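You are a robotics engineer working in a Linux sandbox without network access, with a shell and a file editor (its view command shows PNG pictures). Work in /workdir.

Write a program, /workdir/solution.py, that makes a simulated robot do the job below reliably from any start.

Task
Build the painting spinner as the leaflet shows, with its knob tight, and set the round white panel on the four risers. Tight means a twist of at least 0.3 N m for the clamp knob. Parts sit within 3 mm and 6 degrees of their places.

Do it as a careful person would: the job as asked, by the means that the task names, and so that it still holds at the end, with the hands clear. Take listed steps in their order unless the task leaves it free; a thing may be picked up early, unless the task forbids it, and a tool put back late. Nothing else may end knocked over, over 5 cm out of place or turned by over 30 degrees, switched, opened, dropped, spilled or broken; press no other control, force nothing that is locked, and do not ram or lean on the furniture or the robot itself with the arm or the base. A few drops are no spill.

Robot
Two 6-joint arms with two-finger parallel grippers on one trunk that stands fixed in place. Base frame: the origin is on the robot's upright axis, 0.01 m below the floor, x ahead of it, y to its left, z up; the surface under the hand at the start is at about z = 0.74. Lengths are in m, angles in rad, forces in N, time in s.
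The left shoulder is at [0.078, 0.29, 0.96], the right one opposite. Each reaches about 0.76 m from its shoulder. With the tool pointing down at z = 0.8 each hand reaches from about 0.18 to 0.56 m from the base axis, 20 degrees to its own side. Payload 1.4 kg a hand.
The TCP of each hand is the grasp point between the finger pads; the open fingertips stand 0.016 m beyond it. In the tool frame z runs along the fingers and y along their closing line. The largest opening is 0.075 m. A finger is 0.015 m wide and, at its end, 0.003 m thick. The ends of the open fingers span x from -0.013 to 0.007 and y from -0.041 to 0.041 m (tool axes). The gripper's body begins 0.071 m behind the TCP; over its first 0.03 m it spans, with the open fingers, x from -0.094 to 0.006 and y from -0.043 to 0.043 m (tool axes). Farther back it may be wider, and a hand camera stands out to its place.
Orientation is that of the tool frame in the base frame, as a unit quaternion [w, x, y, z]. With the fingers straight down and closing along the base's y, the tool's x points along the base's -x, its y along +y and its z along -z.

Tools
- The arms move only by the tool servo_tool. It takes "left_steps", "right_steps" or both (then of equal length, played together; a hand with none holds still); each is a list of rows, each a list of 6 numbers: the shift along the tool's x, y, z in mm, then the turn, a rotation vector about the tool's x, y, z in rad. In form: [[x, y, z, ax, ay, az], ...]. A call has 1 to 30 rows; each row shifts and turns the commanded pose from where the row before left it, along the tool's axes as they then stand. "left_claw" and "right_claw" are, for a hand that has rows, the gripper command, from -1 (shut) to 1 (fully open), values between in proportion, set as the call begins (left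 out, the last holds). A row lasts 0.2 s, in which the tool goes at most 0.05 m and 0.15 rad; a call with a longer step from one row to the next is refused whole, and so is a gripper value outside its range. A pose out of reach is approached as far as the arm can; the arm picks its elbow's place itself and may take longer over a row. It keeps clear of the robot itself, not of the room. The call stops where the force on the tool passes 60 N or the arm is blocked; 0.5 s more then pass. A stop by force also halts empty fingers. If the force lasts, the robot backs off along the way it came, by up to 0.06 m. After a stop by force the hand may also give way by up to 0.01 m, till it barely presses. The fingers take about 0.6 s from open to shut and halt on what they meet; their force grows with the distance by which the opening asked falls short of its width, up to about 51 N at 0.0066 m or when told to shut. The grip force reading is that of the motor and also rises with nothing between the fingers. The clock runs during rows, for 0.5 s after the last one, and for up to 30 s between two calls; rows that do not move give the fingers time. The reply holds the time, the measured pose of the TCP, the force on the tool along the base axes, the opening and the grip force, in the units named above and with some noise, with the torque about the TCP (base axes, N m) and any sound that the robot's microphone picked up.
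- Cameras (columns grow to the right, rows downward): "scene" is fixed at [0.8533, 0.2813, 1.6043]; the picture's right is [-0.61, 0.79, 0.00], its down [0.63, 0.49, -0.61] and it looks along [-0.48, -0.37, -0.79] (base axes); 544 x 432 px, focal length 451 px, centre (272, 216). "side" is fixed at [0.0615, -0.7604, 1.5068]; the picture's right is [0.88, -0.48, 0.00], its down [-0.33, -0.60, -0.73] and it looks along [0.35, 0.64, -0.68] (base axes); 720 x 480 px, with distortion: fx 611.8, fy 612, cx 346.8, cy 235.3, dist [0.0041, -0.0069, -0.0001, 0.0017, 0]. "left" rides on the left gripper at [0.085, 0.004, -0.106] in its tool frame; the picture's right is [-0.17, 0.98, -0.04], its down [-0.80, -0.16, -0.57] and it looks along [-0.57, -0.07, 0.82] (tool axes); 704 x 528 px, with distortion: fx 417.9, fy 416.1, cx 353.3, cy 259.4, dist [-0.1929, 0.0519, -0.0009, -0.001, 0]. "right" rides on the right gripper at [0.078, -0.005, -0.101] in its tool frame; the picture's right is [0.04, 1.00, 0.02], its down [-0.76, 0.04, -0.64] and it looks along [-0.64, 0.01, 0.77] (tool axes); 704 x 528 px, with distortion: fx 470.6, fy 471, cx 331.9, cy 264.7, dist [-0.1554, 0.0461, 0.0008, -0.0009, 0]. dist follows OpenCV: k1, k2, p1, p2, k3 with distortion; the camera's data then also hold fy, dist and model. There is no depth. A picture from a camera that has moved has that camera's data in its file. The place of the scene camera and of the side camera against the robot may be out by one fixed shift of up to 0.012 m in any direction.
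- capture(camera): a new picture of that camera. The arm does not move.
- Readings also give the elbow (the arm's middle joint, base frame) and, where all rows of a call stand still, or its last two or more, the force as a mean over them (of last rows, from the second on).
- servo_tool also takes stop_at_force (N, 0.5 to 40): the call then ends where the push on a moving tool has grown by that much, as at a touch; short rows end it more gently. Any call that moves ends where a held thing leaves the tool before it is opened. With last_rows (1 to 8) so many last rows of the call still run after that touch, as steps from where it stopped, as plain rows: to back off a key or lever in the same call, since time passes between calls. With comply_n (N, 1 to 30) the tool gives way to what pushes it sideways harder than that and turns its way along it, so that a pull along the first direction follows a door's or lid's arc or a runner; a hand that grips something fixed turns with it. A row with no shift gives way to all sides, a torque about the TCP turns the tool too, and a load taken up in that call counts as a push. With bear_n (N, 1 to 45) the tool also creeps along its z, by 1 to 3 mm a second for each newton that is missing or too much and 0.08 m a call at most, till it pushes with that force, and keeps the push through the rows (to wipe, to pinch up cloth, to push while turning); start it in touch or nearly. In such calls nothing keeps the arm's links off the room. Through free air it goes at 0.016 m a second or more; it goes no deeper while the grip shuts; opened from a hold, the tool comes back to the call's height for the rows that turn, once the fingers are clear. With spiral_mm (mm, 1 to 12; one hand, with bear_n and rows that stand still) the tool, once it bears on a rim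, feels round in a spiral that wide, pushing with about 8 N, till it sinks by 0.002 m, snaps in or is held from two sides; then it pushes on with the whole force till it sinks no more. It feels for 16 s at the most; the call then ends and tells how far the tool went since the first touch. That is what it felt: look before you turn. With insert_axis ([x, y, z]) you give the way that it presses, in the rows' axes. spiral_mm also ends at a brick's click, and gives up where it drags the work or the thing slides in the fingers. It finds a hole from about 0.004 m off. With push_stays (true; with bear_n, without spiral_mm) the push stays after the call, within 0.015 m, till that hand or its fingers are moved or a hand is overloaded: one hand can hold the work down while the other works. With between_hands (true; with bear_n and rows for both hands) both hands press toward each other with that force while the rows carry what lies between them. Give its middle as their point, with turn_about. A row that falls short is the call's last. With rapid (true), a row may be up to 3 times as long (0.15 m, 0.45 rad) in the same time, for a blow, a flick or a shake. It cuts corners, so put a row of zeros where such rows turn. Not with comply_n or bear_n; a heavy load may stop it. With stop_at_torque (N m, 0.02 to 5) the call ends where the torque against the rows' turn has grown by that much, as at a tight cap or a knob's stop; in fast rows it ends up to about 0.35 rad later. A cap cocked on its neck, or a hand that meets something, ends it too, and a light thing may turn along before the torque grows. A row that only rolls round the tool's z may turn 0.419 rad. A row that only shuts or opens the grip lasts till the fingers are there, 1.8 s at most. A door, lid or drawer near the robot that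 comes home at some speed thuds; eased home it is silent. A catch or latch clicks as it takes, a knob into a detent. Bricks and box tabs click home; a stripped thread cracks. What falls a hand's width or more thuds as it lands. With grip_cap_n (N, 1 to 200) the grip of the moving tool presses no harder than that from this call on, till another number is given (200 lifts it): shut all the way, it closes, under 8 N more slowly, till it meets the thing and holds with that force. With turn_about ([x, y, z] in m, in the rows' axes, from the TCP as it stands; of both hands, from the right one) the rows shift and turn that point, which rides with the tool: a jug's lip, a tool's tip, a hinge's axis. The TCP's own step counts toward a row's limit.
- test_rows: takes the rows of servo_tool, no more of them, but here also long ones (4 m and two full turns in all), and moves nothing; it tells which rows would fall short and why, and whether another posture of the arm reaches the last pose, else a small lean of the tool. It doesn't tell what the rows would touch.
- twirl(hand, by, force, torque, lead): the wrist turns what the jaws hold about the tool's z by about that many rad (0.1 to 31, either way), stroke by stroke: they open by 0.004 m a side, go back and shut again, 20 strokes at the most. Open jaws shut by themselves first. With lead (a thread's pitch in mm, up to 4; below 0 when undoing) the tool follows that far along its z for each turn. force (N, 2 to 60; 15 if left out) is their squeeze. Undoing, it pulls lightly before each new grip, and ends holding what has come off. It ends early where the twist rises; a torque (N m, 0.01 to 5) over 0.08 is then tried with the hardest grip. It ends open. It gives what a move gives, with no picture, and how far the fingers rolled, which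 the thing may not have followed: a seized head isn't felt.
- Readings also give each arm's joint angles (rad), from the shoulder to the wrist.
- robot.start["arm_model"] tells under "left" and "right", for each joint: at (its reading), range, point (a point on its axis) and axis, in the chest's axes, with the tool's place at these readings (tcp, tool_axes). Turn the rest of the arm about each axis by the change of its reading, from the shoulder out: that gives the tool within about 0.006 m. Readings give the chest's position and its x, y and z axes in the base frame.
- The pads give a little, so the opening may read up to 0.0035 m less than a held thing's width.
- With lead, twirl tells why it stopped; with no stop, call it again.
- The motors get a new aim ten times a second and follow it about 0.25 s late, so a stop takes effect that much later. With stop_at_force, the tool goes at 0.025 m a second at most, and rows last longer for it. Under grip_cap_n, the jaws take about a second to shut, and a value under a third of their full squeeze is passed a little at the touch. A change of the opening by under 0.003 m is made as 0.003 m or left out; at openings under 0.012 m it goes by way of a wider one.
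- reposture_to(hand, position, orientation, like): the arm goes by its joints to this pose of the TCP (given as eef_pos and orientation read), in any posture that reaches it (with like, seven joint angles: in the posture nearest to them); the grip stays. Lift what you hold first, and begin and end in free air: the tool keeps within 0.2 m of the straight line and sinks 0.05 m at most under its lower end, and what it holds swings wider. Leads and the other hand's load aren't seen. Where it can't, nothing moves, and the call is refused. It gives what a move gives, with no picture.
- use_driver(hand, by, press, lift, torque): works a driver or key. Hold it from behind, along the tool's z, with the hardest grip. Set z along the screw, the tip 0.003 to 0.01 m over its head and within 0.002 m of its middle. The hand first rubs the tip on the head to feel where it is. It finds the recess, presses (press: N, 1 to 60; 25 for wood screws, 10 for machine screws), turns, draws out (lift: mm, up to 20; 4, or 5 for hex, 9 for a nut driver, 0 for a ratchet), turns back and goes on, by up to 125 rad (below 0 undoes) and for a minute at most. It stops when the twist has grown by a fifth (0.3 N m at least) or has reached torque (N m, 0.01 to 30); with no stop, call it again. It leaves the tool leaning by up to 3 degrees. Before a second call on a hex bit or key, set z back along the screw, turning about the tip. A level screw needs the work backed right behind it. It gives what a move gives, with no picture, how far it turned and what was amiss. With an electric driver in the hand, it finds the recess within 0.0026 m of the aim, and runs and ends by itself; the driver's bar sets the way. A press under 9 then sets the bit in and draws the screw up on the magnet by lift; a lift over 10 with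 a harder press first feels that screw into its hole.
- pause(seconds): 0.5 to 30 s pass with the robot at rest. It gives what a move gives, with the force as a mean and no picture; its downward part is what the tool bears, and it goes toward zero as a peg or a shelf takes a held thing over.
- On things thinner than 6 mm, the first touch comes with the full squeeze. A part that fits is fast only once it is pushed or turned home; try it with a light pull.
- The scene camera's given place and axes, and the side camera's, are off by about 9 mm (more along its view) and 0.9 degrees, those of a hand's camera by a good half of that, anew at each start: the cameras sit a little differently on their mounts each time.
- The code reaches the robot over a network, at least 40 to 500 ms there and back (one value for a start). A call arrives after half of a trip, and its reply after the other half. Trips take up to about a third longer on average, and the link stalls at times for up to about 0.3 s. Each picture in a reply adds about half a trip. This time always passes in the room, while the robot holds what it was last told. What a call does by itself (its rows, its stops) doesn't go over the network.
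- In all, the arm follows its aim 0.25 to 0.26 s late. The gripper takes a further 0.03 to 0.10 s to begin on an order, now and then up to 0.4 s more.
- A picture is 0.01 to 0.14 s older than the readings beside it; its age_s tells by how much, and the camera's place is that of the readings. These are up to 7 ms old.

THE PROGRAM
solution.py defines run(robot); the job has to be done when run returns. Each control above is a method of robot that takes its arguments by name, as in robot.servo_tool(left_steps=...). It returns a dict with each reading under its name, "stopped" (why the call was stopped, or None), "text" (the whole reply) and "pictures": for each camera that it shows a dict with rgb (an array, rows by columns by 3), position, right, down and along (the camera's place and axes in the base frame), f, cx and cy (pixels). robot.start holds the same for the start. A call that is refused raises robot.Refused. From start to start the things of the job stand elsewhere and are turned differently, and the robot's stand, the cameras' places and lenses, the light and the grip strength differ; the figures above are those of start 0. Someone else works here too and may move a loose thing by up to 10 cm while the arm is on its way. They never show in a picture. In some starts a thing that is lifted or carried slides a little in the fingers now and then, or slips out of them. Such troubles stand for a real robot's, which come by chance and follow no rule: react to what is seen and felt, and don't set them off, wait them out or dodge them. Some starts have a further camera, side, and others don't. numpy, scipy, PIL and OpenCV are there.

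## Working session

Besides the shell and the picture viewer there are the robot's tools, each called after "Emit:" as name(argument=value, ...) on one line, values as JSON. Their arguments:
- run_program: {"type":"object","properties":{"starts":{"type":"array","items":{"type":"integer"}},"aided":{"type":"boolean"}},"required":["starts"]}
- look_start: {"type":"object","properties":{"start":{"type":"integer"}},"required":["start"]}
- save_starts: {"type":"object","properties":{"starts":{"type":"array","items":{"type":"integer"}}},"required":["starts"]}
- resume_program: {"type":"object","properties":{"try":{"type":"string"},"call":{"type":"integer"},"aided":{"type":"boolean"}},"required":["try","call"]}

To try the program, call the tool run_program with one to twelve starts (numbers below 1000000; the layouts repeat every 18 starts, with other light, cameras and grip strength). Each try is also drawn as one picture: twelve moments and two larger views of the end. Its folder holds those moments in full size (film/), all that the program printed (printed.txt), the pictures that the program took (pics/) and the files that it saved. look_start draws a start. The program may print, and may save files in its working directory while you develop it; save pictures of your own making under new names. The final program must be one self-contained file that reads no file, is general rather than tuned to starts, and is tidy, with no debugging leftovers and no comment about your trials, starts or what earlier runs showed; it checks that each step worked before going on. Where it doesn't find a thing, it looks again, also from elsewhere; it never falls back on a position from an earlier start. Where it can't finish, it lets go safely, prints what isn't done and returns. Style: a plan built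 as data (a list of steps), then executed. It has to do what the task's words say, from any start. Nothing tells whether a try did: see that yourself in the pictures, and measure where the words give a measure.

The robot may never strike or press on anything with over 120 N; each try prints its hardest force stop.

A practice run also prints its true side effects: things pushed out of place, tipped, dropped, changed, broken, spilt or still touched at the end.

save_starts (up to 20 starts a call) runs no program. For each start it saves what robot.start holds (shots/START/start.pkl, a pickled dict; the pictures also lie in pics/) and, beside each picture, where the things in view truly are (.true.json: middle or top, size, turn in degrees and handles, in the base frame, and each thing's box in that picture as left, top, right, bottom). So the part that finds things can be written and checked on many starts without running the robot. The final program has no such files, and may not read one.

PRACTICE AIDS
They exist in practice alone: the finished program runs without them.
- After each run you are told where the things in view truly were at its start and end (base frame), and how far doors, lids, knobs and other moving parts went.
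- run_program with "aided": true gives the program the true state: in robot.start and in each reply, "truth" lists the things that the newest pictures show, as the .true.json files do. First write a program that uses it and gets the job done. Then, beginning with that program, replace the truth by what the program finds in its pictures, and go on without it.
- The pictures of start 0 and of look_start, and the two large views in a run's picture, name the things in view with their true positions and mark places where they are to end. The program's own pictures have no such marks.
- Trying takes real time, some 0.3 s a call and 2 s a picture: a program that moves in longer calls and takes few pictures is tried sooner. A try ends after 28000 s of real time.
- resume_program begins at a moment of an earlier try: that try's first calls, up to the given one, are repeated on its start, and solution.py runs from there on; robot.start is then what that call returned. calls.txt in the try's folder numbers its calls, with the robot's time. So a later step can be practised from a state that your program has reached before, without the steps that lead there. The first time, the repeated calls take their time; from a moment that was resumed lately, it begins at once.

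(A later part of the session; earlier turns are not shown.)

```bash
cd /workdir && cat src/40_vision.py src/45_parts.py src/50_arm.py
```

```text
# ---------------------------------------------------------------- vision

def sample(image, pixels):
    """The image's values between its pixels."""
    flat = pixels.reshape(-1, 2).astype(np.float32)
    rows = np.resize(flat, (len(flat) // 1024 + 1, 1024, 2))
    values = cv2.remap(image, rows, None, cv2.INTER_LINEAR)
    return values.reshape(-1, *image.shape[2:])[:len(flat)].reshape(pixels.shape[:-1] + image.shape[2:])


def blur(image, sigma):
    return cv2.GaussianBlur(image, (0, 0), sigma)


def ramp(values, zero, one):
    return np.clip((values - zero) / (one - zero), 0, 1)


class View:
    """A picture, and the pose of the camera that took it."""

    def __init__(self, picture):
        self.focal = np.array([picture["f"], picture.get("fy", picture["f"])])
        self.centre = np.array([picture["cx"], picture["cy"]])
        self.dist = np.array(picture.get("dist", np.zeros(5)), float)
        at = pose(np.array(picture["position"]) * 1000)
        at[:3, :3] = np.array([picture["right"], picture["down"], picture["along"]]).T
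        self.at = twist(untwist(at))
        self.image = blur(np.asarray(picture["rgb"], np.float32), .7)
        self.clear = np.zeros(self.image.shape[:2], np.float32)
        self.clear[4:-4, 4:-4] = 1
        self.hues = self.image / (self.image.sum(2, keepdims=True) + 12)
        across, down = (cv2.Sobel(self.image, -1, *order) / 8 for order in ((1, 0), (0, 1)))
        a, b, c = dot(across, across), dot(across, down), dot(down, down)
        self.grain = float(np.sqrt(8 * np.percentile(a + c, 30) + 4))
        crest = cv2.dilate(a + c, np.ones((3, 3))) + self.grain ** 2
        self.slants = np.dstack([a - c, 2 * b]) / crest[..., None]
        self.soft_slants = blur(self.slants, 1.3)
        self.arm = self.read = self.tints = None

    def pixels(self, points):
        """Where points in the camera's frame show."""
        flat = np.clip(points[..., :2] / np.maximum(points[..., 2:], 1), -1.6, 1.6)
        square = dot(flat, flat)[..., None]
        k1, k2, p1, p2 = self.dist[:4]
        bent = (flat * (1 + square * (k1 + k2 * square)) + (square + 2 * flat ** 2) * [p2, p1]
                + 2 * flat[..., :1] * flat[..., 1:] * [p1, p2])
        return bent * self.focal + self.centre

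    def project(self, points):
        return self.pixels(carry(inverse(self.at), points))

    def shows(self, pixels):
        return sample(self.clear, pixels) > .99

    def mask(self, shape, at):
        """Leave out the part of the picture that this shape covers."""
        covered = np.zeros(self.clear.shape, np.uint8)
        shares = np.linspace(0, 1, 7)[:, None, None, None]
        for corners in shape.solids:
            points = (corners + shares * (corners[:, None] - corners)).reshape(-1, 3)
            points = carry(inverse(self.at) @ at, points)
            points = points[points[:, 2] > 25]
            if len(points) > 2:
                cv2.fillConvexPoly(covered, cv2.convexHull(self.pixels(points).round().astype(np.int32)), 1)
        self.clear[cv2.dilate(covered, np.ones((7, 7))) > 0] = 0

    def outline(self, shape, at, others=()):
        """The shape's edge points in sight, their pixels and the edges' normals there."""
        eye = place(self.at)[None]
        points, runs = shape.outline(carry(inverse(at), eye)[0])
        world = carry(at, points)
        pixels = self.project(world)
        seen = self.shows(pixels)
        for other, where in others:
            sight = unit(world - eye)
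            near = seen & (norm(np.cross(sight, place(where) - eye), axis=1) < other.size + 2)
            if near.any():
                back = inverse(where)
                seen[near] = ~other.hides(carry(back, world[near] - 3 * sight[near]), carry(back, eye)[0], .5)
        runs = unit(self.project(carry(at, points[seen] + .1 * runs[seen])) - pixels[seen])
        return points[seen], pixels[seen], runs[:, ::-1] * [1, -1]

    def edges(self, pixels, normals, reach):
        """The nearest edge along each normal, and how distinct it is (0 to 1)."""
        offsets = span(reach + 1, .5)
        line = pixels[:, None] + offsets[:, None] * normals[:, None]
        aside = normals[:, None, ::-1] * [1, -1]
        colours = sum(sample(self.image, line + step * aside) for step in (-1, 0, 1)) / 3
        change, offsets = norm(colours[:, 2:] - colours[:, :-2], axis=2), offsets[2:-2]
        before, here, after = change[:, :-2], change[:, 1:-1], change[:, 2:]
        distinct = here ** 2 / (here ** 2 + self.grain ** 2)
        merit = (here > before) * (here >= after) * here / (here + 2 * self.grain) * np.exp(-(offsets / reach) ** 2)
        best = np.arange(len(pixels)), merit.argmax(1)
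        offset = offsets[best[1]] + .25 * (before - after)[best] / np.minimum((before - 2 * here + after)[best], -1e-6)
        found = merit[best] > 0
        return pixels + np.where(found, offset, 0)[:, None] * normals, found * distinct[best]

    def agreement(self, pixels, normals, slants=None):
        """How well the picture's edges run as these do, from -1 to 1."""
        doubled = np.c_[normals[:, 0] ** 2 - normals[:, 1] ** 2, 2 * normals[:, 0] * normals[:, 1]]
        return np.einsum("...ij,ij->...i", sample(self.slants if slants is None else slants, pixels), doubled)


def leeway(shifts, turns, frame=np.eye(4)):
    """How far a pose may be off along and about (degrees) a frame's axes."""
    return np.kron(np.eye(2), frame[:3, :3]) * np.r_[np.ones(3) * shifts, np.ones(3) * turns * DEG]


def nudged(at, six):
    """A pose shifted, and turned about its own origin, in the world's axes."""
    return pose(place(at) + six[..., :3], six[..., 3:]) @ pose(-place(at)) @ at


def gap(goal, at):
    """The nudge that takes a pose to a goal."""
    return np.concatenate([place(goal) - place(at), untwist(goal @ inverse(at))[..., 3:]], -1)


@dataclass
class Fit:
    at: np.ndarray
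    score: float  # mean agreement of the edges in sight
    count: int  # number of edge points in sight
    certainty: np.ndarray  # information on a nudge of the pose

    @property
    def evidence(self):
        """The score, less what a few points may reach by chance."""
        return self.score - 2.5 / np.sqrt(self.count + 1)


def fit(views, shape, at, freedom, reaches=(3, 2, 1.5, 1.5), others=(), expected=None):
    """Pull a shape's edges onto the pictures' edges, within some freedom of the expected pose."""
    expected = at if expected is None else expected
    prior = np.linalg.inv(freedom @ freedom.T + 1e-10 * np.eye(6))
    small = np.array([.01] * 3 + [1e-4] * 3)
    for reach in reaches:
        matches = []
        for view in views:
            points, pixels, normals = view.outline(shape, at, others)
            matches.append((view, points, normals, *view.edges(pixels, normals, reach)))
        for _ in range(3):
            trials = nudged(at, np.vstack([np.zeros(6), np.diag(small)]))
            certainty, pull = np.zeros((6, 6)), prior @ gap(expected, at)
            for view, points, normals, found, distinct in matches:
                misses = dot(view.project(carry(trials, points)) - found, normals)
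                slopes = (misses[1:] - misses[0]) / small[:, None]
                weighted = slopes * distinct / (1 + (misses[0] * 2.5 / reach) ** 2) ** 2
                certainty += weighted @ slopes.T
                pull -= weighted @ misses[0]
            at = nudged(at, np.linalg.solve(certainty + prior, pull))
    marks = np.concatenate([view.agreement(*view.outline(shape, at, others)[1:]) for view in views])
    return Fit(at, float(marks.sum() / (len(marks) + 5)), len(marks), certainty)


def scan(views, shape, poses, shifts, others=()):
    """Each pose under the shift that suits the pictures best, the best first."""
    results = []
    for at in poses:
        total, count = np.zeros(len(shifts)), 20
        for view in views:
            _, pixels, normals = view.outline(shape, at, others)
            moves = view.project(place(at) + shifts) - view.project(place(at)[None])
            total += view.agreement(pixels[::2] + moves[:, None], normals[::2], view.soft_slants).sum(1)
            count += len(pixels) / 2
        results.append((total.max() / count, pose(shifts[total.argmax()]) @ at))
    return [at for _, at in sorted(results, key=lambda result: -result[0])]


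def blueness(view):
    return view.hues[..., 2] - view.hues[..., 0]


def spot_foot(views, height):
    """The likeliest place of the blue foot, and how much it stands out."""
    spots = grid(np.arange(250, 750, 8), np.arange(-450, 350, 8), [height])
    ring = level(np.arange(12) * np.pi / 6)
    merit = np.zeros(len(spots))
    for view in views:
        inner, outer = (view.project(spots[:, None] + radius * ring) for radius in (40, 105))
        blue = blueness(view)
        step = sample(blue, inner) - np.percentile(sample(blue, outer), 75, axis=1)[:, None]
        merit += (np.clip(step / .15, -1, 1) * view.shows(inner)).mean(1).clip(0)
    return spots[merit.argmax()], merit.max()


def spot_board(view, at, scale, freedom):
    """The board's rough pose by its colours: bluer than the table, and less blue than its foot."""
    share = np.linspace(0, 1, 30)[:, None]
    top = grid(*zip(BOARD_LOW[:2], BOARD_HIGH[:2]), [0])[[0, 1, 3, 2]]
    sides = list(zip(top, np.roll(top, -1, 0)))
    ring = level(np.arange(50) * np.pi / 25)
    rim = scale * np.vstack([a + share * (b - a) for a, b in sides] + [FOOT_RADIUS * ring + 6 * Z])
    out = np.vstack([np.cross(Z, unit(b - a)) + 0 * share for a, b in sides] + [ring])
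    blue, random = blur(blueness(view), 1.5), np.random.default_rng(0)
    mean, spread = np.zeros(6), np.eye(6)
    for apart in np.geomspace(30, 3, 12):
        draws = random.multivariate_normal(mean, spread, 500)
        poses = nudged(at, draws @ freedom.T)
        inner, outer = (view.project(carry(poses, rim + sign * apart * out)) for sign in (-1, 1))
        step = np.tanh((sample(blue, inner) - sample(blue, outer)) / .08)
        merit = (step * (view.shows(inner) & view.shows(outer))).sum(1) - .3 * dot(draws, draws)
        best = draws[np.argsort(-merit)[:50]]
        mean, spread = best.mean(0), .75 * np.cov(best.T) + .25 * spread
    return nudged(at, freedom @ mean)


def fit_fingers(view, opening, tool):
    """The camera's pose on its gripper, from the outline of the fingers."""
    lens = inverse(tool) @ view.at
    shape = hand_shape(opening, place(lens))
    shape.faces = []
    shifts = grid(span(12, 1), span(12, 1), span(20, 1)) @ view.at[:3, :3].T
    points, _, normals = view.outline(shape, tool)
    dark = cv2.erode(view.image.max(2), np.ones((5, 5))) < 100
    pixels = view.project(carry(tool, points[::2]) + shifts[:, None])
    merit = view.agreement(pixels, normals[::2], blur(view.slants * dark[..., None], 2)).sum(1)
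    found = fit([view], shape, pose(shifts[merit.argmax()]) @ tool, leeway(5, .5), (5, 4, 3, 2, 2, 1.5))
    return inverse(found.at) @ view.at


# ---------------------------------------------------------------- parts

FLIP = pose(turn=np.pi * X)


@dataclass(eq=False)
class Kind:
    """What a part is like, at the kit's full size."""
    name: str
    shape: object  # makes its Shape
    colour: object  # how like it a spot is, from its red, green and blue against the board, and its edges
    tips: tuple = ()  # heights of the fingertips over its underside when it is held
    sides: int = 24  # in how many turns about its axis it looks the same
    reversible: bool = False  # whether both faces are alike


FOOT = Kind("foot", foot_shape, lambda r, g, b, edges: b - r)
COLLAR = Kind("spacer collar", lambda: ring_shape(14, 16, 7), lambda r, g, b, edges: -r, (3.5,), reversible=True)
BEARING = Kind("ball bearing", lambda: ring_shape(19, 12, 7, 9.7, 15.8),
               lambda r, g, b, edges: r - g - np.abs(g - b) / 2 + edges, (2.5,), reversible=True)
SHIELD = Kind("drip shield", lambda: ring_shape(28, 10, 6.5), lambda r, g, b, edges: 2 * g - b - r, (2,), reversible=True)
HUB = Kind("hub", hub_shape, lambda r, g, b, edges: 2 * edges - np.abs(r - b) / 2, (28,), sides=4)
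ARM = Kind("spinner arm", arm_shape, lambda r, g, b, edges: edges, (2.5,), sides=2)
WASHER = Kind("washer", lambda: ring_shape(15, 3, 4.5), HUB.colour, (-2.5, -.5), reversible=True)
KNOB = Kind("clamp knob", knob_shape, lambda r, g, b, edges: g - np.maximum(r, b), (2.5,))
RISER = Kind("riser", riser_shape, lambda r, g, b, edges: r - g, (18,))
PANEL = Kind("panel", lambda: ring_shape(100, 12), lambda r, g, b, edges: b, reversible=True)


def rolls(axis, degrees):
    """Poses that turn about an axis."""
    return pose(turn=np.multiply.outer(np.array(degrees) * DEG, axis))


class Part:
    """One part of the kit. Its frame is in its middle, z along its axis."""

    def __init__(self, kind, scale):
        self.kind, self.scale = kind, scale
        shape = kind.shape()
        self.height = np.vstack(shape.solids)[:, 2].max() * scale
        self.shape = shape.finished(scale, self.height / scale / 2)
        self.at = None  # where it was seen last
        self.lost = True  # whether it has to be looked for
        self.fitted = False  # whether it sits in its place on the spinner

    def width(self, grip):
        return np.ptp(carry(inverse(grip), self.shape.corners)[:, 1])

    def resting(self, at, height):
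        """These poses, raised or lowered till the part stands at a height."""
        return raised(at, height - carry(at, self.shape.corners)[..., 2].min(-1))

    def lies_flat(self):
        return tilt(self.at) < 5 * DEG or tilt(self.at) > 175 * DEG and (self.kind.reversible or self.kind is ARM)

    def grips(self):
        """Poses of the tool in this part's frame, those in a row alike but for a turn; and what speaks against each row."""
        faces = (0, 90, 180, 270) if self.kind is ARM else (0,) if self.kind in (HUB, RISER) else (0, 180)
        offsets = (-70, -48, 48, 70) if self.kind is ARM else (0,)
        face, pitch, offset, tips = grid(faces, span(88, 8), offsets, self.kind.tips).T
        tools = pose(offset[:, None] * X) @ pointing(0 * pitch, pitch * DEG) @ pose(-PAD)
        tools = raised(tools, tips * self.scale - carry(tools, FINGER[1:3])[..., 2].min(1))
        tools = inverse(self.resting(rolls(X, face), 0)) @ tools
        turns = rolls(Z, np.arange(self.kind.sides) * 360 / self.kind.sides)
        return turns @ tools[:, None], (pitch / 40) ** 2 + np.abs(offset) / 100 + tips - tips[0]

    def turns(self, at):
        """The poses in which this part looks as in the given one."""
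        poses = at @ rolls(Z, np.arange(self.kind.sides) * 360 / self.kind.sides)
        return np.concatenate([poses, poses @ FLIP]) if self.kind.reversible else poses

    def attitudes(self, yaw):
        """The ways in which it may lie: flat, and leaning or on its side. A long part lies at about this yaw."""
        if self.kind is ARM:
            turned = rolls(Z, yaw + span(4, 1))[:, None]
            flat, other = turned @ rolls(X, (0, 90, 180, 270)), turned[::2, None] @ rolls(Y, (-5, 5))[:, None] @ rolls(X, (0, 180))
        elif self.kind is HUB:
            flat, other = rolls(Z, range(0, 90, 6)), rolls(Z, range(0, 360, 8))[:, None] @ rolls(X, (76, 90, 140))
        else:
            leans = (12,) if self.kind in (FOOT, PANEL) else (25, 45, 90) if self.kind.reversible else (45, 90, 135)
            flat = rolls(X, (0, 180) if self.kind is KNOB else (0,))
            other = rolls(Z, range(0, 360, 15))[:, None] @ rolls(X, leans)
        return flat.reshape(-1, 4, 4), other.reshape(-1, 4, 4)


# ---------------------------------------------------------------- arms

def eased(count):
    """Shares of a way that starts and ends softly."""
    return (1 - np.cos(np.pi * np.arange(1, count + 1) / count))[:, None] / 2


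def pointing(yaw, pitch):
    """The tool's turn with its fingers down, pitched forward and then yawed."""
    yaw, pitch = np.asarray(yaw)[..., None], np.asarray(pitch)[..., None]
    return pose(turn=yaw * Z) @ pose(turn=(np.pi - pitch) * Y)


def rows_between(poses):
    return untwist(inverse(poses[:-1]) @ poses[1:])


class Arm(Kinematics):
    """One arm with its gripper and camera. Its goals are true poses of the tool."""

    def __init__(self, robot, side):
        super().__init__(robot.start, side)
        self.robot, self.side = robot, side
        self.note(robot.start)
        self.aim = self.read
        self.trim = np.zeros(6)  # what the last picture showed beyond the known errors
        self.load = self.grip = None  # the part in the fingers, and the tool's pose in its frame
        self.lens = fit_fingers(self.picture(), self.opening, self.read)
        self.hands = {}

    @property
    def at(self):
        return nudged(self.truly(self.read), self.trim)

    def reading(self, goal):
        return self.reading_for(nudged(goal, -self.trim))

    def hand(self, opening=None):
        opening = round(self.opening if opening is None else opening)
        if opening not in self.hands:
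            self.hands[opening] = hand_shape(opening, place(self.lens))
        return self.hands[opening]

    def bones(self, q):
        """Points along the links, from the elbow to the gripper's body."""
        tool, points, _ = self.chain(q)
        forearm = np.linspace(points[..., 2, :], points[..., 3, :], 6, axis=-2)
        return np.concatenate([forearm, points[..., 4:5, :], carry(tool, self.knuckle)], -2)

    def picture(self):
        return View(self.robot.capture(camera=self.side)["pictures"][self.side])

    def note(self, reply):
        turn = Rotation.from_quat(np.roll(reply[f"{self.side}_orientation"], -1)).as_rotvec()
        self.read = pose(np.array(reply[f"{self.side}_eef_pos"]) * 1000, turn)
        self.opening = reply[f"{self.side}_width"] * 1000
        self.force, self.moment = (np.array(reply[f"{self.side}_{name}"]) for name in ("ft_force", "moment"))
        self.reply = reply  # dev

    def send(self, aims, **options):
        """Lead the motors through these readings."""
        rows = rows_between(np.concatenate([self.aim[None], aims])).tolist()
        for first in range(0, len(rows), 30):
            reply = self.robot.servo_tool(**{f"{self.side}_steps": rows[first:first + 30]}, **options)
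            self.note(reply)
            if reply["stopped"] or any("out of reach" in name for name in reply):
                self.aim = self.read
                trace("HALT", reply["text"])  # dev
                raise Trouble(f"the {self.side} arm stopped short: {reply['stopped'] or 'out of reach'}")
        self.aim = aims[-1]

    def sweep(self, way, pace):
        """Follow a way, given as a function of its share, with at most this many mm a row."""
        rows = rows_between(way(np.vstack([[0], eased(20)])))
        longest = max(norm(rows[:, :3], axis=1).max() / pace, norm(rows[:, 3:], axis=1).max() / .135)
        self.send(way(eased(max(2, int(20 * longest) + 1))))

    def allow_for_lag(self, shares=.7):
        """In free air, take what the arm falls short of its aim as something to make up for."""
        self.aim = nudged(self.aim, shares * gap(self.read, self.aim))

    def swing(self, goal):
        """Go to these joint angles."""
        start = self.joints(self.aim)
        self.sweep(lambda share: self.forward(start + share * (goal - start)), 42)

    def push(self, goal, pace=6):
        """Go straight toward a pose, where something may be in the way."""
        start, step = self.aim, gap(self.reading(goal), self.aim)
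        self.sweep(lambda share: nudged(start, share * step), pace)

    def glide(self, goal, pace=15):
        """Go straight to a pose through free air."""
        self.push(goal, pace)
        if norm(place(goal) - place(self.at)) > 14:
            self.push(self.at)
            raise Trouble(f"the {self.side} hand met something")
        self.allow_for_lag()

    def settle(self, goal, tolerance=.7, upright=.6):
        """Come closely to a pose; a miss in height counts less."""
        for _ in range(6):
            miss = gap(goal, self.at)
            if norm(miss[:3] * [1, 1, upright]) < tolerance and norm(miss[3:]) < (tolerance + .3) * DEG:
                break
            self.glide(goal)
            if norm(self.force) > 25:
                raise Trouble(f"the {self.side} hand met something")

    def circle(self, start, middle, angle):
        """Turn from a pose about an upright axis."""
        self.sweep(lambda share: self.reading(about(middle, share * angle * Z) @ start), 20)

    def height_over(self, goal):
        return self.at[2, 3] - goal[2, 3]

    def sink(self, goal, height, step=5):
        """Lower the tool to a height over a pose, or till it bears on something; tells whether it got there."""
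        aim, unloaded = self.height_over(goal) + self.aim[2, 3] - self.read[2, 3], min(self.force[2], 3)
        while self.height_over(goal) > height:
            lag = self.height_over(goal) - aim
            if lag > 9 or lag > 4 and self.force[2] - unloaded > 7:
                return False
            aim -= np.clip(self.height_over(goal) - height + 1, 2.5, step)
            self.push(raised(goal, aim))
            trace("  sink", aim, gap(self.at, goal)[:3], self.force)  # dev
        return True

    def wiggle(self, middle, radius, angle=0.):
        """Feel round in widening circles, turning to and fro about a point."""
        phases = np.linspace(0, 4 * np.pi, 17)[1:, None]
        shifts = radius * np.sqrt(phases / phases[-1]) * level(phases[:, 0])
        aims = pose(shifts) @ about(middle, angle * np.sin(1.5 * phases) * Z) @ self.aim
        self.send(np.concatenate([aims, self.aim[None]]))

    def open(self, opening):
        """Set the fingers to an opening; 0 grips."""
        claw = float(np.clip(2 * opening / FULL_OPENING - 1, -1, 1))
        if opening == 0 or abs(min(opening, FULL_OPENING) - self.opening) > 2:
            self.send(np.array([self.aim] * 3), **{f"{self.side}_claw": claw})

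    def holds(self, part, grip):
        return -4 < self.opening - part.width(grip) < 2 and self.opening > .6

    @property
    def load_at(self):
        return self.at @ inverse(self.grip)
```

```bash
cd /workdir && cat src/60_bench.py src/65_finder.py
```

```text
# ---------------------------------------------------------------- the bench

# First looks: a point on the board, the camera's distance, and the tool's yaw and pitch.
SURVEY = {
    "right": ((-20, 0, 380, 0, 0), (-20, -120, 330, 50, -10), (0, -280, 350, 0, 0), (-20, -60, 300, -50, 10),
              (0, 0, 300, 0, 20), (0, 40, 280, 40, -10), (0, 160, 320, -20, 0), (0, 0, 280, -20, -20)),
    "left": ((-20, 100, 400, 0, 0), (0, 60, 320, -40, 10), (0, 120, 320, 50, 10), (0, 0, 330, 0, 20),
             (-110, 220, 300, 0, -10), (90, 250, 300, 0, -10), (90, 420, 300, -40, -10), (-110, 420, 300, -60, -10),
             (30, 480, 340, -80, -10), (-40, 470, 340, 0, -10)),
}


class Bench:
    """Where everything is, and how to move and look about among it."""

    TRUNK = trunk_shape()
    HAND_WOBBLE = leeway(.5, .15)  # what the arms' error model leaves unexplained
    BOARD_DOUBT = np.array([60, 60, 20, 1e-5, 1e-5, .2, .05])  # of its pose and the kit's scale

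    def __init__(self, robot):
        self.robot = robot
        self.arms = [Arm(robot, side) for side in ("right", "left")]
        self.parts, self.sightings = [], []
        self.doubt, self.clutter = self.BOARD_DOUBT, 110
        self.foot_shift = np.eye(4)  # of the foot on the board; None while that is unknown
        self.put_board(pose((480, -120, 750)), .96)

    def put_board(self, at, scale):
        self.board, self.scale = at, scale
        self.board_shape, self.room_shape = board_shape().finished(scale), room_shape(scale, self.clutter)
        self.landmarks = self.board_shape
        if self.foot_shift is not None:
            self.landmarks = board_shape().join(foot_shape(), self.foot_shift).finished(scale)

    def on_board(self, point):
        return carry(self.board, self.scale * np.array([point], float))[0]

    def other(self, arm):
        return self.arms[arm is self.arms[0]]

    def things(self, without=()):
        """Shape and pose of the board and of the parts that lie about."""
        held = [arm.load for arm in self.arms]
        return [(self.board_shape, self.board)] + [
            (part.shape, part.at) for part in self.parts
            if not part.lost and part not in held and part not in without]

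    # ---- moving

    def room_for(self, shape, poses, without=()):
        things = self.things(without) + [(self.room_shape, self.board)]
        return np.min([shape.apart(poses, *thing) for thing in things], axis=0)

    def room_at(self, arm, tools, opening=None, without=()):
        """The gap round the hand and the wrist at these tool poses."""
        hand, read = arm.hand(opening), arm.reading(tools)
        wrist = carry(tools @ inverse(read), arm.bones(arm.joints(read))[:, -3:])
        gaps = [shape.distance(carry(inverse(at), wrist)).min(1) - 42
                for shape, at in self.things() + [(self.room_shape, self.board)]]
        return np.min(gaps + [self.room_for(hand, tools, without), hand.apart(read, self.TRUNK, np.eye(4))], axis=0)

    def room_between(self, arm, q, shapes, other_at=None):
        """The gap to the other arm, for these joint angles and what the arm carries there."""
        other = self.other(arm)
        other_at = other.at if other_at is None else other_at
        own, theirs = arm.bones(q), other.bones(other.joints(other.reading(other_at)))
        gaps = [norm(own[:, :, None] - theirs, axis=3).min((1, 2)) - 105,
                other.hand().distance(carry(inverse(other_at), own)).min(1) - 55]
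        for shape, poses in shapes:
            gaps.append(shape.apart(poses, other.hand(), other_at, 50.) - 10)
            gaps.append(shape.distance(carry(inverse(poses), theirs)).min(1) - 55)
        return np.min(gaps, axis=0)

    def room_along(self, arm, start, goal):
        """The gap round the arm and its load on the way between two postures."""
        q = np.linspace(start, goal, 3 + int(np.abs((goal - start) * [30, 30, 25, 15, 15, 9]).max()))
        tools = nudged(arm.truly(arm.forward(q)), arm.trim)
        shapes = [(arm.hand(), tools)]
        if arm.load:
            shapes.append((arm.load.shape, tools @ inverse(arm.grip)))
        gaps = [self.room_at(arm, tools), self.room_between(arm, q, shapes)]
        return np.min(gaps + [self.room_for(*shape) for shape in shapes[1:]], axis=0)

    def retreats(self, arm, read):
        """A posture, and postures higher up and nearer the shoulder that lead away from it."""
        inward = -level(heading(place(read) - arm.root))
        shifts = np.array([up * Z + back * inward for up, back in ((50, 0), (60, 50), (120, 30), (150, 110))])
        q, raised = arm.joints(read), arm.joints(pose(shifts) @ read)
        tucked = np.r_[q[0], self.parked(arm)[1:5], q[5]]
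        return [q, *raised[arm.slack(raised) > .03], tucked]

    def parked(self, arm):
        yaw = np.sign(arm.root[1]) * 10 * DEG
        return arm.joints(pose(arm.root + 250 * level(yaw) + 70 * Z) @ pointing(yaw, 10 * DEG))

    def route(self, arm, read, margin):
        """The shortest clear chain of postures to a reading, or None."""
        starts, ends = self.retreats(arm, arm.aim), self.retreats(arm, read)
        chains = [np.array([starts[0], a, b, ends[0]]) for a, b in product(starts, ends)]
        known = {}

        def clear(a, b):
            key = (*a, *b)
            if key not in known:
                gaps = self.room_along(arm, a, b)
                rise = 4 * np.arange(len(gaps)) - 2
                needed = np.full(len(gaps), float(margin))
                if np.array_equal(a, starts[0]):
                    needed = np.minimum(needed, gaps[0] + rise)
                if np.array_equal(b, ends[0]):
                    needed = np.minimum(needed, gaps[-1] + rise[::-1])
                known[key] = (gaps >= needed).all()
            return known[key]

        for chain in sorted(chains, key=lambda c: np.sqrt(norm(np.diff(c, axis=0), axis=1)).sum()):
            chain = chain[np.r_[True, np.diff(chain, axis=0).any(1)]]
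            if all(clear(a, b) for a, b in zip(chain, chain[1:])):
                return chain[1:]
        return None

    def travel(self, arm, goal):
        """Bring the tool to a pose, round whatever is in the way."""
        if arm.slack(arm.joints(arm.reading(goal))) < 0:
            raise Trouble(f"the {arm.side} arm doesn't reach there")
        for margin in (22, 12, 5):
            chain = self.route(arm, arm.reading(goal), margin)
            if chain is not None:
                for q in chain:
                    arm.swing(q)
                return arm.allow_for_lag()
        raise Trouble(f"the {arm.side} arm has no clear way")

    def park(self, arm):
        goal = arm.truly(arm.forward(self.parked(arm)))
        if norm(place(goal) - place(arm.at)) > 20:
            self.travel(arm, goal)

    # ---- looking

    def viewpoints(self, arm, point, distance, yaw, pitch):
        """Tool poses in reach from which the camera sees a point, those most as wished first."""
        choices = grid(span(80, 20) * DEG, np.arange(-30, 41, 10) * DEG, distance * np.array([1, 1.2, 1.5, 2]))
        sight = unit(FINGER[2] + 8 * X - place(arm.lens))
        tools = (pose(point) @ pointing(heading(point - arm.root) + choices[:, 0], choices[:, 1])
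                 @ pose(-place(arm.lens) - choices[:, 2:] * sight))
        order = np.argsort(norm((choices - [yaw * DEG, pitch * DEG, distance]) * [1, 2, 1.5 / distance], axis=1))
        return tools[order][arm.slack(arm.joints(arm.reading(tools[order]))) > .08]

    def look_at(self, arm, point, distance=215, yaw=0, pitch=0):
        """Take a picture of a point; yaw and pitch are in degrees."""
        for tool in self.viewpoints(arm, point, distance, yaw, pitch):
            q = arm.joints(arm.reading(tool))
            if self.room_along(arm, q, q).min() >= 22:
                self.travel(arm, tool)
                return self.look(arm)
        raise Trouble(f"the {arm.side} arm can't get a view")

    def look(self, arm, at_load=False):
        """Take a picture, and learn from the board in it where the hand truly is."""
        view = arm.picture()
        arm.trim = np.zeros(6)
        view.at = arm.at @ arm.lens
        view.mask(arm.hand(), arm.at)
        view.mask(self.other(arm).hand(), self.other(arm).at)
        if arm.load and not at_load:
            view.mask(arm.load.shape, arm.load_at)
        view.arm, view.read = arm, arm.read
        self.register(view)
        return view

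    def fit_board(self, view, lever, others):
        """The board's pose in a picture, sought the more widely the less the arm is known and the worse it fits."""
        known = sum(sighting[0] is view.arm for sighting in self.sightings) >= 5
        freedom = lever @ leeway(3, .9) if known else lever @ leeway(12, 4) if self.sightings else leeway(22, [3, 3, 7])
        fits = [fit([view], self.landmarks, self.board, freedom, (*wide, 4, 3, 2, 1.5), others) for wide in ((), (14, 10, 7))]
        if not known or max(found.score for found in fits) < .45:
            guess = spot_board(view, self.board, self.scale, freedom)
            fits.append(fit([view], self.landmarks, guess, freedom, (6, 4, 3, 2, 1.5), others, self.board if known else guess))
        return max(fits, key=lambda found: found.score - .02 * norm(np.linalg.solve(freedom, gap(found.at, self.board))))

    def register(self, view):
        """Fit the board to a picture, and let that correct the arm's errors."""
        arm, others = view.arm, self.things()[1:]
        tool = view.at @ inverse(arm.lens)
        if arm.load:
            others.append((arm.load.shape, tool @ inverse(arm.grip)))
        lever = np.eye(6)
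        lever[:3, 3:] = np.cross(np.eye(3), place(self.board) - place(tool)).T
        found = self.fit_board(view, lever, others)
        trim = np.zeros(6)
        if found.score > .4 and found.count > 30:
            certainty, wobble = found.certainty / 4, lever @ self.HAND_WOBBLE
            weight = np.linalg.solve(np.eye(6) + certainty @ wobble @ wobble.T, certainty)
            seen = untwist(inverse(view.at) @ found.at) / np.r_[[self.scale] * 3, 1, 1, 1]
            self.sightings.append((arm, view.read, seen, np.linalg.cholesky(weight + 1e-6 * np.eye(6))))
            self.calibrate()
            shown = arm.truly(view.read) @ arm.lens @ pose(seen[:3] * self.scale, seen[3:])
            trim = self.HAND_WOBBLE @ wobble.T @ weight @ gap(self.board, shown)
        arm.trim = trim
        view.at = nudged(arm.truly(view.read), trim) @ arm.lens
        trace_view(self, view, found, gap(view.at @ inverse(arm.lens), tool))  # dev

    def calibrate(self):
        """Find the arms' errors, the board's pose and the kit's scale that explain all sightings."""
        count = len(Arm.ERROR_SIZE)
        sizes = np.r_[Arm.ERROR_SIZE, Arm.ERROR_SIZE, self.doubt]
        values = np.r_[self.arms[0].errors, self.arms[1].errors, np.zeros(7)] / sizes
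        for rounds in range(3):
            trials = (values + np.vstack([0 * values, 1e-3 * np.eye(len(values))]))[:, None] * sizes
            boards, scales, misses = nudged(self.board, trials[..., -7:-1]), self.scale + trials[..., -1:], []
            for index, arm in enumerate(self.arms):
                own = [sighting[1:] for sighting in self.sightings if sighting[0] is arm]
                if own:
                    read, seen, root = map(np.array, zip(*own))
                    shown = (arm.truly(read, trials[..., index * count:(index + 1) * count])
                             @ arm.lens @ pose(seen[:, :3] * scales, seen[:, 3:]))
                    misses.append(np.einsum("tni,nij->tnj", gap(boards, shown), root))
            misses = np.concatenate(misses, 1)
            if rounds:
                misses /= np.sqrt(1 + dot(misses[0], misses[0]) / 25)[:, None]
            misses = misses.reshape(len(trials), -1)
            slopes = (misses[1:] - misses[0]) / 1e-3
            values = values - np.linalg.solve(slopes @ slopes.T + np.eye(len(values)), slopes @ misses[0] + values)
        self.arms[0].errors, self.arms[1].errors, change = np.split(values * sizes, [count, 2 * count])
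        self.put_board(nudged(self.board, change[:6]), self.scale + change[6])

    def find_board(self):
        """Place the board roughly by its blue foot, in the first pictures or in further ones."""
        views = [View(picture) for picture in self.robot.start["pictures"].values()]
        for arm in self.arms:
            self.park(arm)
        for inward in (15, 35, 55, 0):
            spot, merit = spot_foot(views, place(self.board)[2])
            if merit > 1.4:
                return self.put_board(pose(spot), self.scale)
            for arm in self.arms:
                q = self.parked(arm)
                arm.swing(q - np.sign(arm.root[1]) * inward * DEG * np.eye(6)[0])
                views.append(arm.picture())
                arm.swing(q)
        raise Trouble("the spinner's foot is not to be seen")

    def look_round(self):
        """Pictures of the whole table from many sides."""
        views = []
        for arm in self.arms:
            self.park(self.other(arm))
            for x, y, *how in SURVEY[arm.side]:
                views.append(self.look_at(arm, self.on_board((x, y, 0)), *how))
        return views

    def nearer_arm(self, point):
        return min(self.arms, key=lambda arm: norm(point - arm.root) + 1000 * (arm.load is not None))

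    def look_from_sides(self, point, distance, pitch=0):
        """Pictures of a point from three sides."""
        arm = self.nearer_arm(point)
        self.park(self.other(arm))
        arm.open(FULL_OPENING)
        return [self.look_at(arm, point, distance, yaw, pitch) for yaw in (-40, 0, 40)]

    def survey(self):
        """Look over the table, and calibrate the arms by that."""
        self.find_board()
        views = self.look_round()
        for view in views:
            self.sightings = [sighting for sighting in self.sightings if sighting[1] is not view.read]
            view.at = view.arm.truly(view.read) @ view.arm.lens
            self.register(view)
        for arm in self.arms:
            arm.trim = np.zeros(6)
            if sum(sighting[0] is arm for sighting in self.sightings) < 5:
                raise Trouble(f"the {arm.side} camera doesn't make out the board")
        self.doubt, self.clutter = self.doubt * 1e-4, 0
        self.put_board(self.board, self.scale)
        return views


# ---------------------------------------------------------------- finding parts

class Finder(Bench):
    """Finds parts: likely spots by their colour, then their poses by their edges."""

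    CELL = 3  # of the map of the table
    MAP = np.arange(-215, 270, CELL), np.arange(-560, 680, CELL)

    def tints(self, view):
        """A picture's colours against the board's, and how much edge there is at each pixel."""
        pixels = view.project(carry(self.board, self.scale * grid(span(140, 20), span(400, 20), [0])))
        seen = view.shows(pixels)
        logs = np.log(view.image + 10)
        grey = np.median(sample(logs, pixels[seen]) if seen.sum() > 20 else logs.reshape(-1, 3), axis=0)
        edges = norm(cv2.morphologyEx(logs, cv2.MORPH_GRADIENT, np.ones((3, 3))), axis=2)
        return blur(np.dstack([logs - grey, ramp(edges, .1, .4)]), 1.5)

    def table_map(self, views, cells):
        """The pictures' tints at the cells of the map, and how well each is seen."""
        total, weights = 0, 1e-6
        for view in views:
            if view.tints is None:
                view.tints = self.tints(view)
            pixels = view.project(cells)
            weight = view.shows(pixels) * (300 / norm(cells - place(view.at), axis=1).clip(250)) ** 3
            total, weights = total + weight[:, None] * sample(view.tints, pixels), weights + weight
        size = len(self.MAP[0]), len(self.MAP[1])
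        return (total.T / weights).reshape(4, *size), weights.reshape(size).clip(0, .3) / .3

    def contrast(self, part, colour, seen, yaw):
        """How far a patch of the part's size stands out from all its sides, at each cell."""
        reach = part.shape.corners.max(0) + 2 if part.kind is ARM else norm(part.shape.corners[:, :2], axis=1).max()
        offsets = span(np.max(reach) + 15, self.CELL)
        local = carry(rolls(Z, -yaw), grid(offsets, offsets, [0]))
        beyond = (np.abs(local) - reach)[:, :2].max(1) if part.kind is ARM else norm(local, axis=1) - reach
        side = np.round(heading(local / reach) / (90 * DEG)) % 4
        kernels = [beyond < 0] + [(beyond > 3) & (beyond < 13) & (side == i) for i in range(4)]
        both = np.dstack([colour * seen, seen]).astype(np.float32)
        sums = np.array([cv2.filter2D(both, -1, (k / k.sum()).reshape(len(offsets), -1)) for k in kernels])
        means = sums[..., 0] / (sums[..., 1] + .01)
        return (means[0] - .7 * means[1:].max(0) - .3 * means[1:].mean(0)) * sums[0, ..., 1] ** 2

    def holes(self, part, colour, seen, yaw):
        """How well an arm's row of holes shows, at each cell."""
        offsets = span(part.shape.size, self.CELL)
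        local = np.abs(carry(rolls(Z, -yaw), grid(offsets, offsets, [0]))) / self.scale
        apart = norm(local[:, None] - np.outer((0, *ARM_HOLES), X), axis=2).min(1)
        holes, wood = apart < 6, (apart > 10) & (local[:, 1] < 5)
        kernel = (holes / holes.sum() - wood / wood.sum()).reshape(len(offsets), -1)
        return cv2.filter2D(np.float32(colour * seen), -1, kernel)

    def likely_spots(self, part, views, sign, count):
        """Place, yaw in degrees and merit of the spots that show most of a sign of the part."""
        spots = []
        for floor in self.floors(part):
            top = floor - 2 + {HUB: HUB_PLATE, FOOT: 10, RISER: 24}.get(part.kind, part.height)
            cells = carry(self.board, grid(*self.MAP, [top - self.board[2, 3]]))
            tints, seen = self.table_map(views, cells)
            for shape, at in self.things([part])[1:] + [(self.room_shape, self.board)]:
                near = np.flatnonzero(norm(cells - place(at), axis=1) < shape.size + 6)
                seen.flat[near[shape.distance(carry(inverse(at), cells[near] + 6 * Z)) < 6]] = 0
            for yaw in range(0, 180, 3) if part.kind is ARM else (0,):
                merit = sign(part, part.kind.colour(*tints), seen, yaw)
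                peaks = np.flatnonzero((merit == cv2.dilate(merit, np.ones((15, 15)))) & (merit > .02))
                spots += [(cells[i], yaw + heading(self.board[:3, 0]) / DEG, merit.flat[i]) for i in peaks]
        chosen = []
        for spot in sorted(spots, key=lambda spot: -spot[2]):
            if len(chosen) < count and all(norm((spot[0] - other[0])[:2]) > 25 for other in chosen):
                chosen.append(spot)
        return chosen

    def floors(self, part):
        """The heights at which a part may lie."""
        return self.board[2, 3] + self.scale * np.array([PANEL_STAND, 0] if part.kind is PANEL else [0, BOARD_LOW[2]])

    def views_of(self, part, point, views, count=5):
        """The pictures that show most of what lies at a point."""
        ring = point + level(np.arange(12) * np.pi / 6) * part.shape.size * np.tile([.4, .9], 6)[:, None]
        worth = np.array([view.shows(view.project(ring)).mean() ** 2 / norm(place(view.at) - point) for view in views])
        return [views[i] for i in np.argsort(-worth)[:count] if worth[i] > .3 * worth.max()]

    def locate(self, part, views, point, yaw):
        """The part's best pose near a point: flat on the board or the table, or else leaning."""
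        views, others = self.views_of(part, point, views), self.things([part])
        flat, leaning = part.attitudes(yaw)
        shifts = grid(span(22, 2), span(22, 2), [0])
        fits = []
        on_foot = any(other.kind is FOOT and not other.lost and norm(point - place(other.at)) < FOOT_RADIUS for other in self.parts)
        for height in [self.board[2, 3] + 13] if on_foot else self.floors(part):
            for poses, freedom, favour in ((flat, leeway([5, 5, .15], [.1, .1, 5]), 1.15), (leaning, leeway([5, 5, .5], 5), 1)):
                guesses = scan(views, part.shape, part.resting(pose(point) @ poses, height), shifts, others[:1])
                for guess in guesses[:3]:
                    found = fit(views, part.shape, guess, freedom, (4, 3, 2, 1.5), others)
                    if self.board_shape.distance(carry(inverse(self.board) @ found.at, part.shape.skin)).min() > -4:
                        fits.append(((found.score * favour - .2) * np.sqrt(found.count), found))
        return max(fits, key=lambda pair: pair[0], default=(0, None))[1]

    def spot(self, part, views):
        """Look for a part in some pictures; tells whether it was found."""
        for sign in (self.holes, self.contrast) if part.kind is ARM else (self.contrast,):
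            best, most = None, 0
            for point, yaw, merit in self.likely_spots(part, views, sign, 5):
                if merit / 2 + .45 > most:
                    found = self.locate(part, views, point, yaw)
                    trace("  spot", part.kind.name, point.round(), float(merit), found and (round(found.score, 2), found.count))  # dev
                    if found and found.evidence > .22 and found.evidence + merit / 2 > most:
                        best, most = found, found.evidence + merit / 2
            if best:
                part.at, part.lost = best.at, False
                trace_fit("found", self.views_of(part, place(best.at), views)[:1], part, best)  # dev
                return True
        return False

    def confirm(self, part, views, guess, reach=6):
        """See whether a part lies about where it is expected, and note exactly where; tells whether it does."""
        views, others = self.views_of(part, place(guess), views), self.things([part])
        if not views:
            return False
        start = scan(views, part.shape, [guess], grid(span(reach, 1), span(reach, 1), [0]), others)[0]
        slant = .1 if abs(guess[2, 2]) > .995 else .5
        found = fit(views, part.shape, start, leeway([3, 3, .1], [slant, slant, 3]), (4, 3, 2, 1.5), others)
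        trace_fit("confirm", views[:1], part, found, gap(found.at, guess))  # dev
        if found.score - 1 / np.sqrt(found.count + 1) < (.2 if part.kind is HUB else .25):
            return False
        part.at, part.lost = found.at, False
        return True

    def search(self, part):
        """Look for a part round where it was last, and then everywhere."""
        part.lost = True
        if part.at is not None:
            point = np.r_[place(part.at)[:2], self.floors(part)[0]]
            if self.spot(part, self.look_from_sides(point, 260 + part.shape.size)):
                return
        if not self.spot(part, self.look_round()):
            raise Trouble(f"the {part.kind.name} is not to be seen")

    def take_stock(self):
        """Find the board and all parts of the kit; those that come in holders are sought there first."""
        views = self.survey()
        homes = [(FOOT, 0 * Z), *((RISER, hole) for hole in RACK_HOLES), (WASHER, WASHER_PEG)]
        self.parts = [Part(kind, self.scale) for kind, _ in homes]
        for part, (_, home) in zip(self.parts, homes):
            self.confirm(part, views, self.board @ pose(self.scale * home + part.height / 2 * Z))
        self.parts += [Part(kind, self.scale) for kind in (PANEL, KNOB, SHIELD, BEARING, ARM, ARM, HUB, COLLAR)]
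        for part in sorted(self.parts, key=lambda part: part.kind is WASHER):
            if part.lost:
                self.spot(part, views)
```

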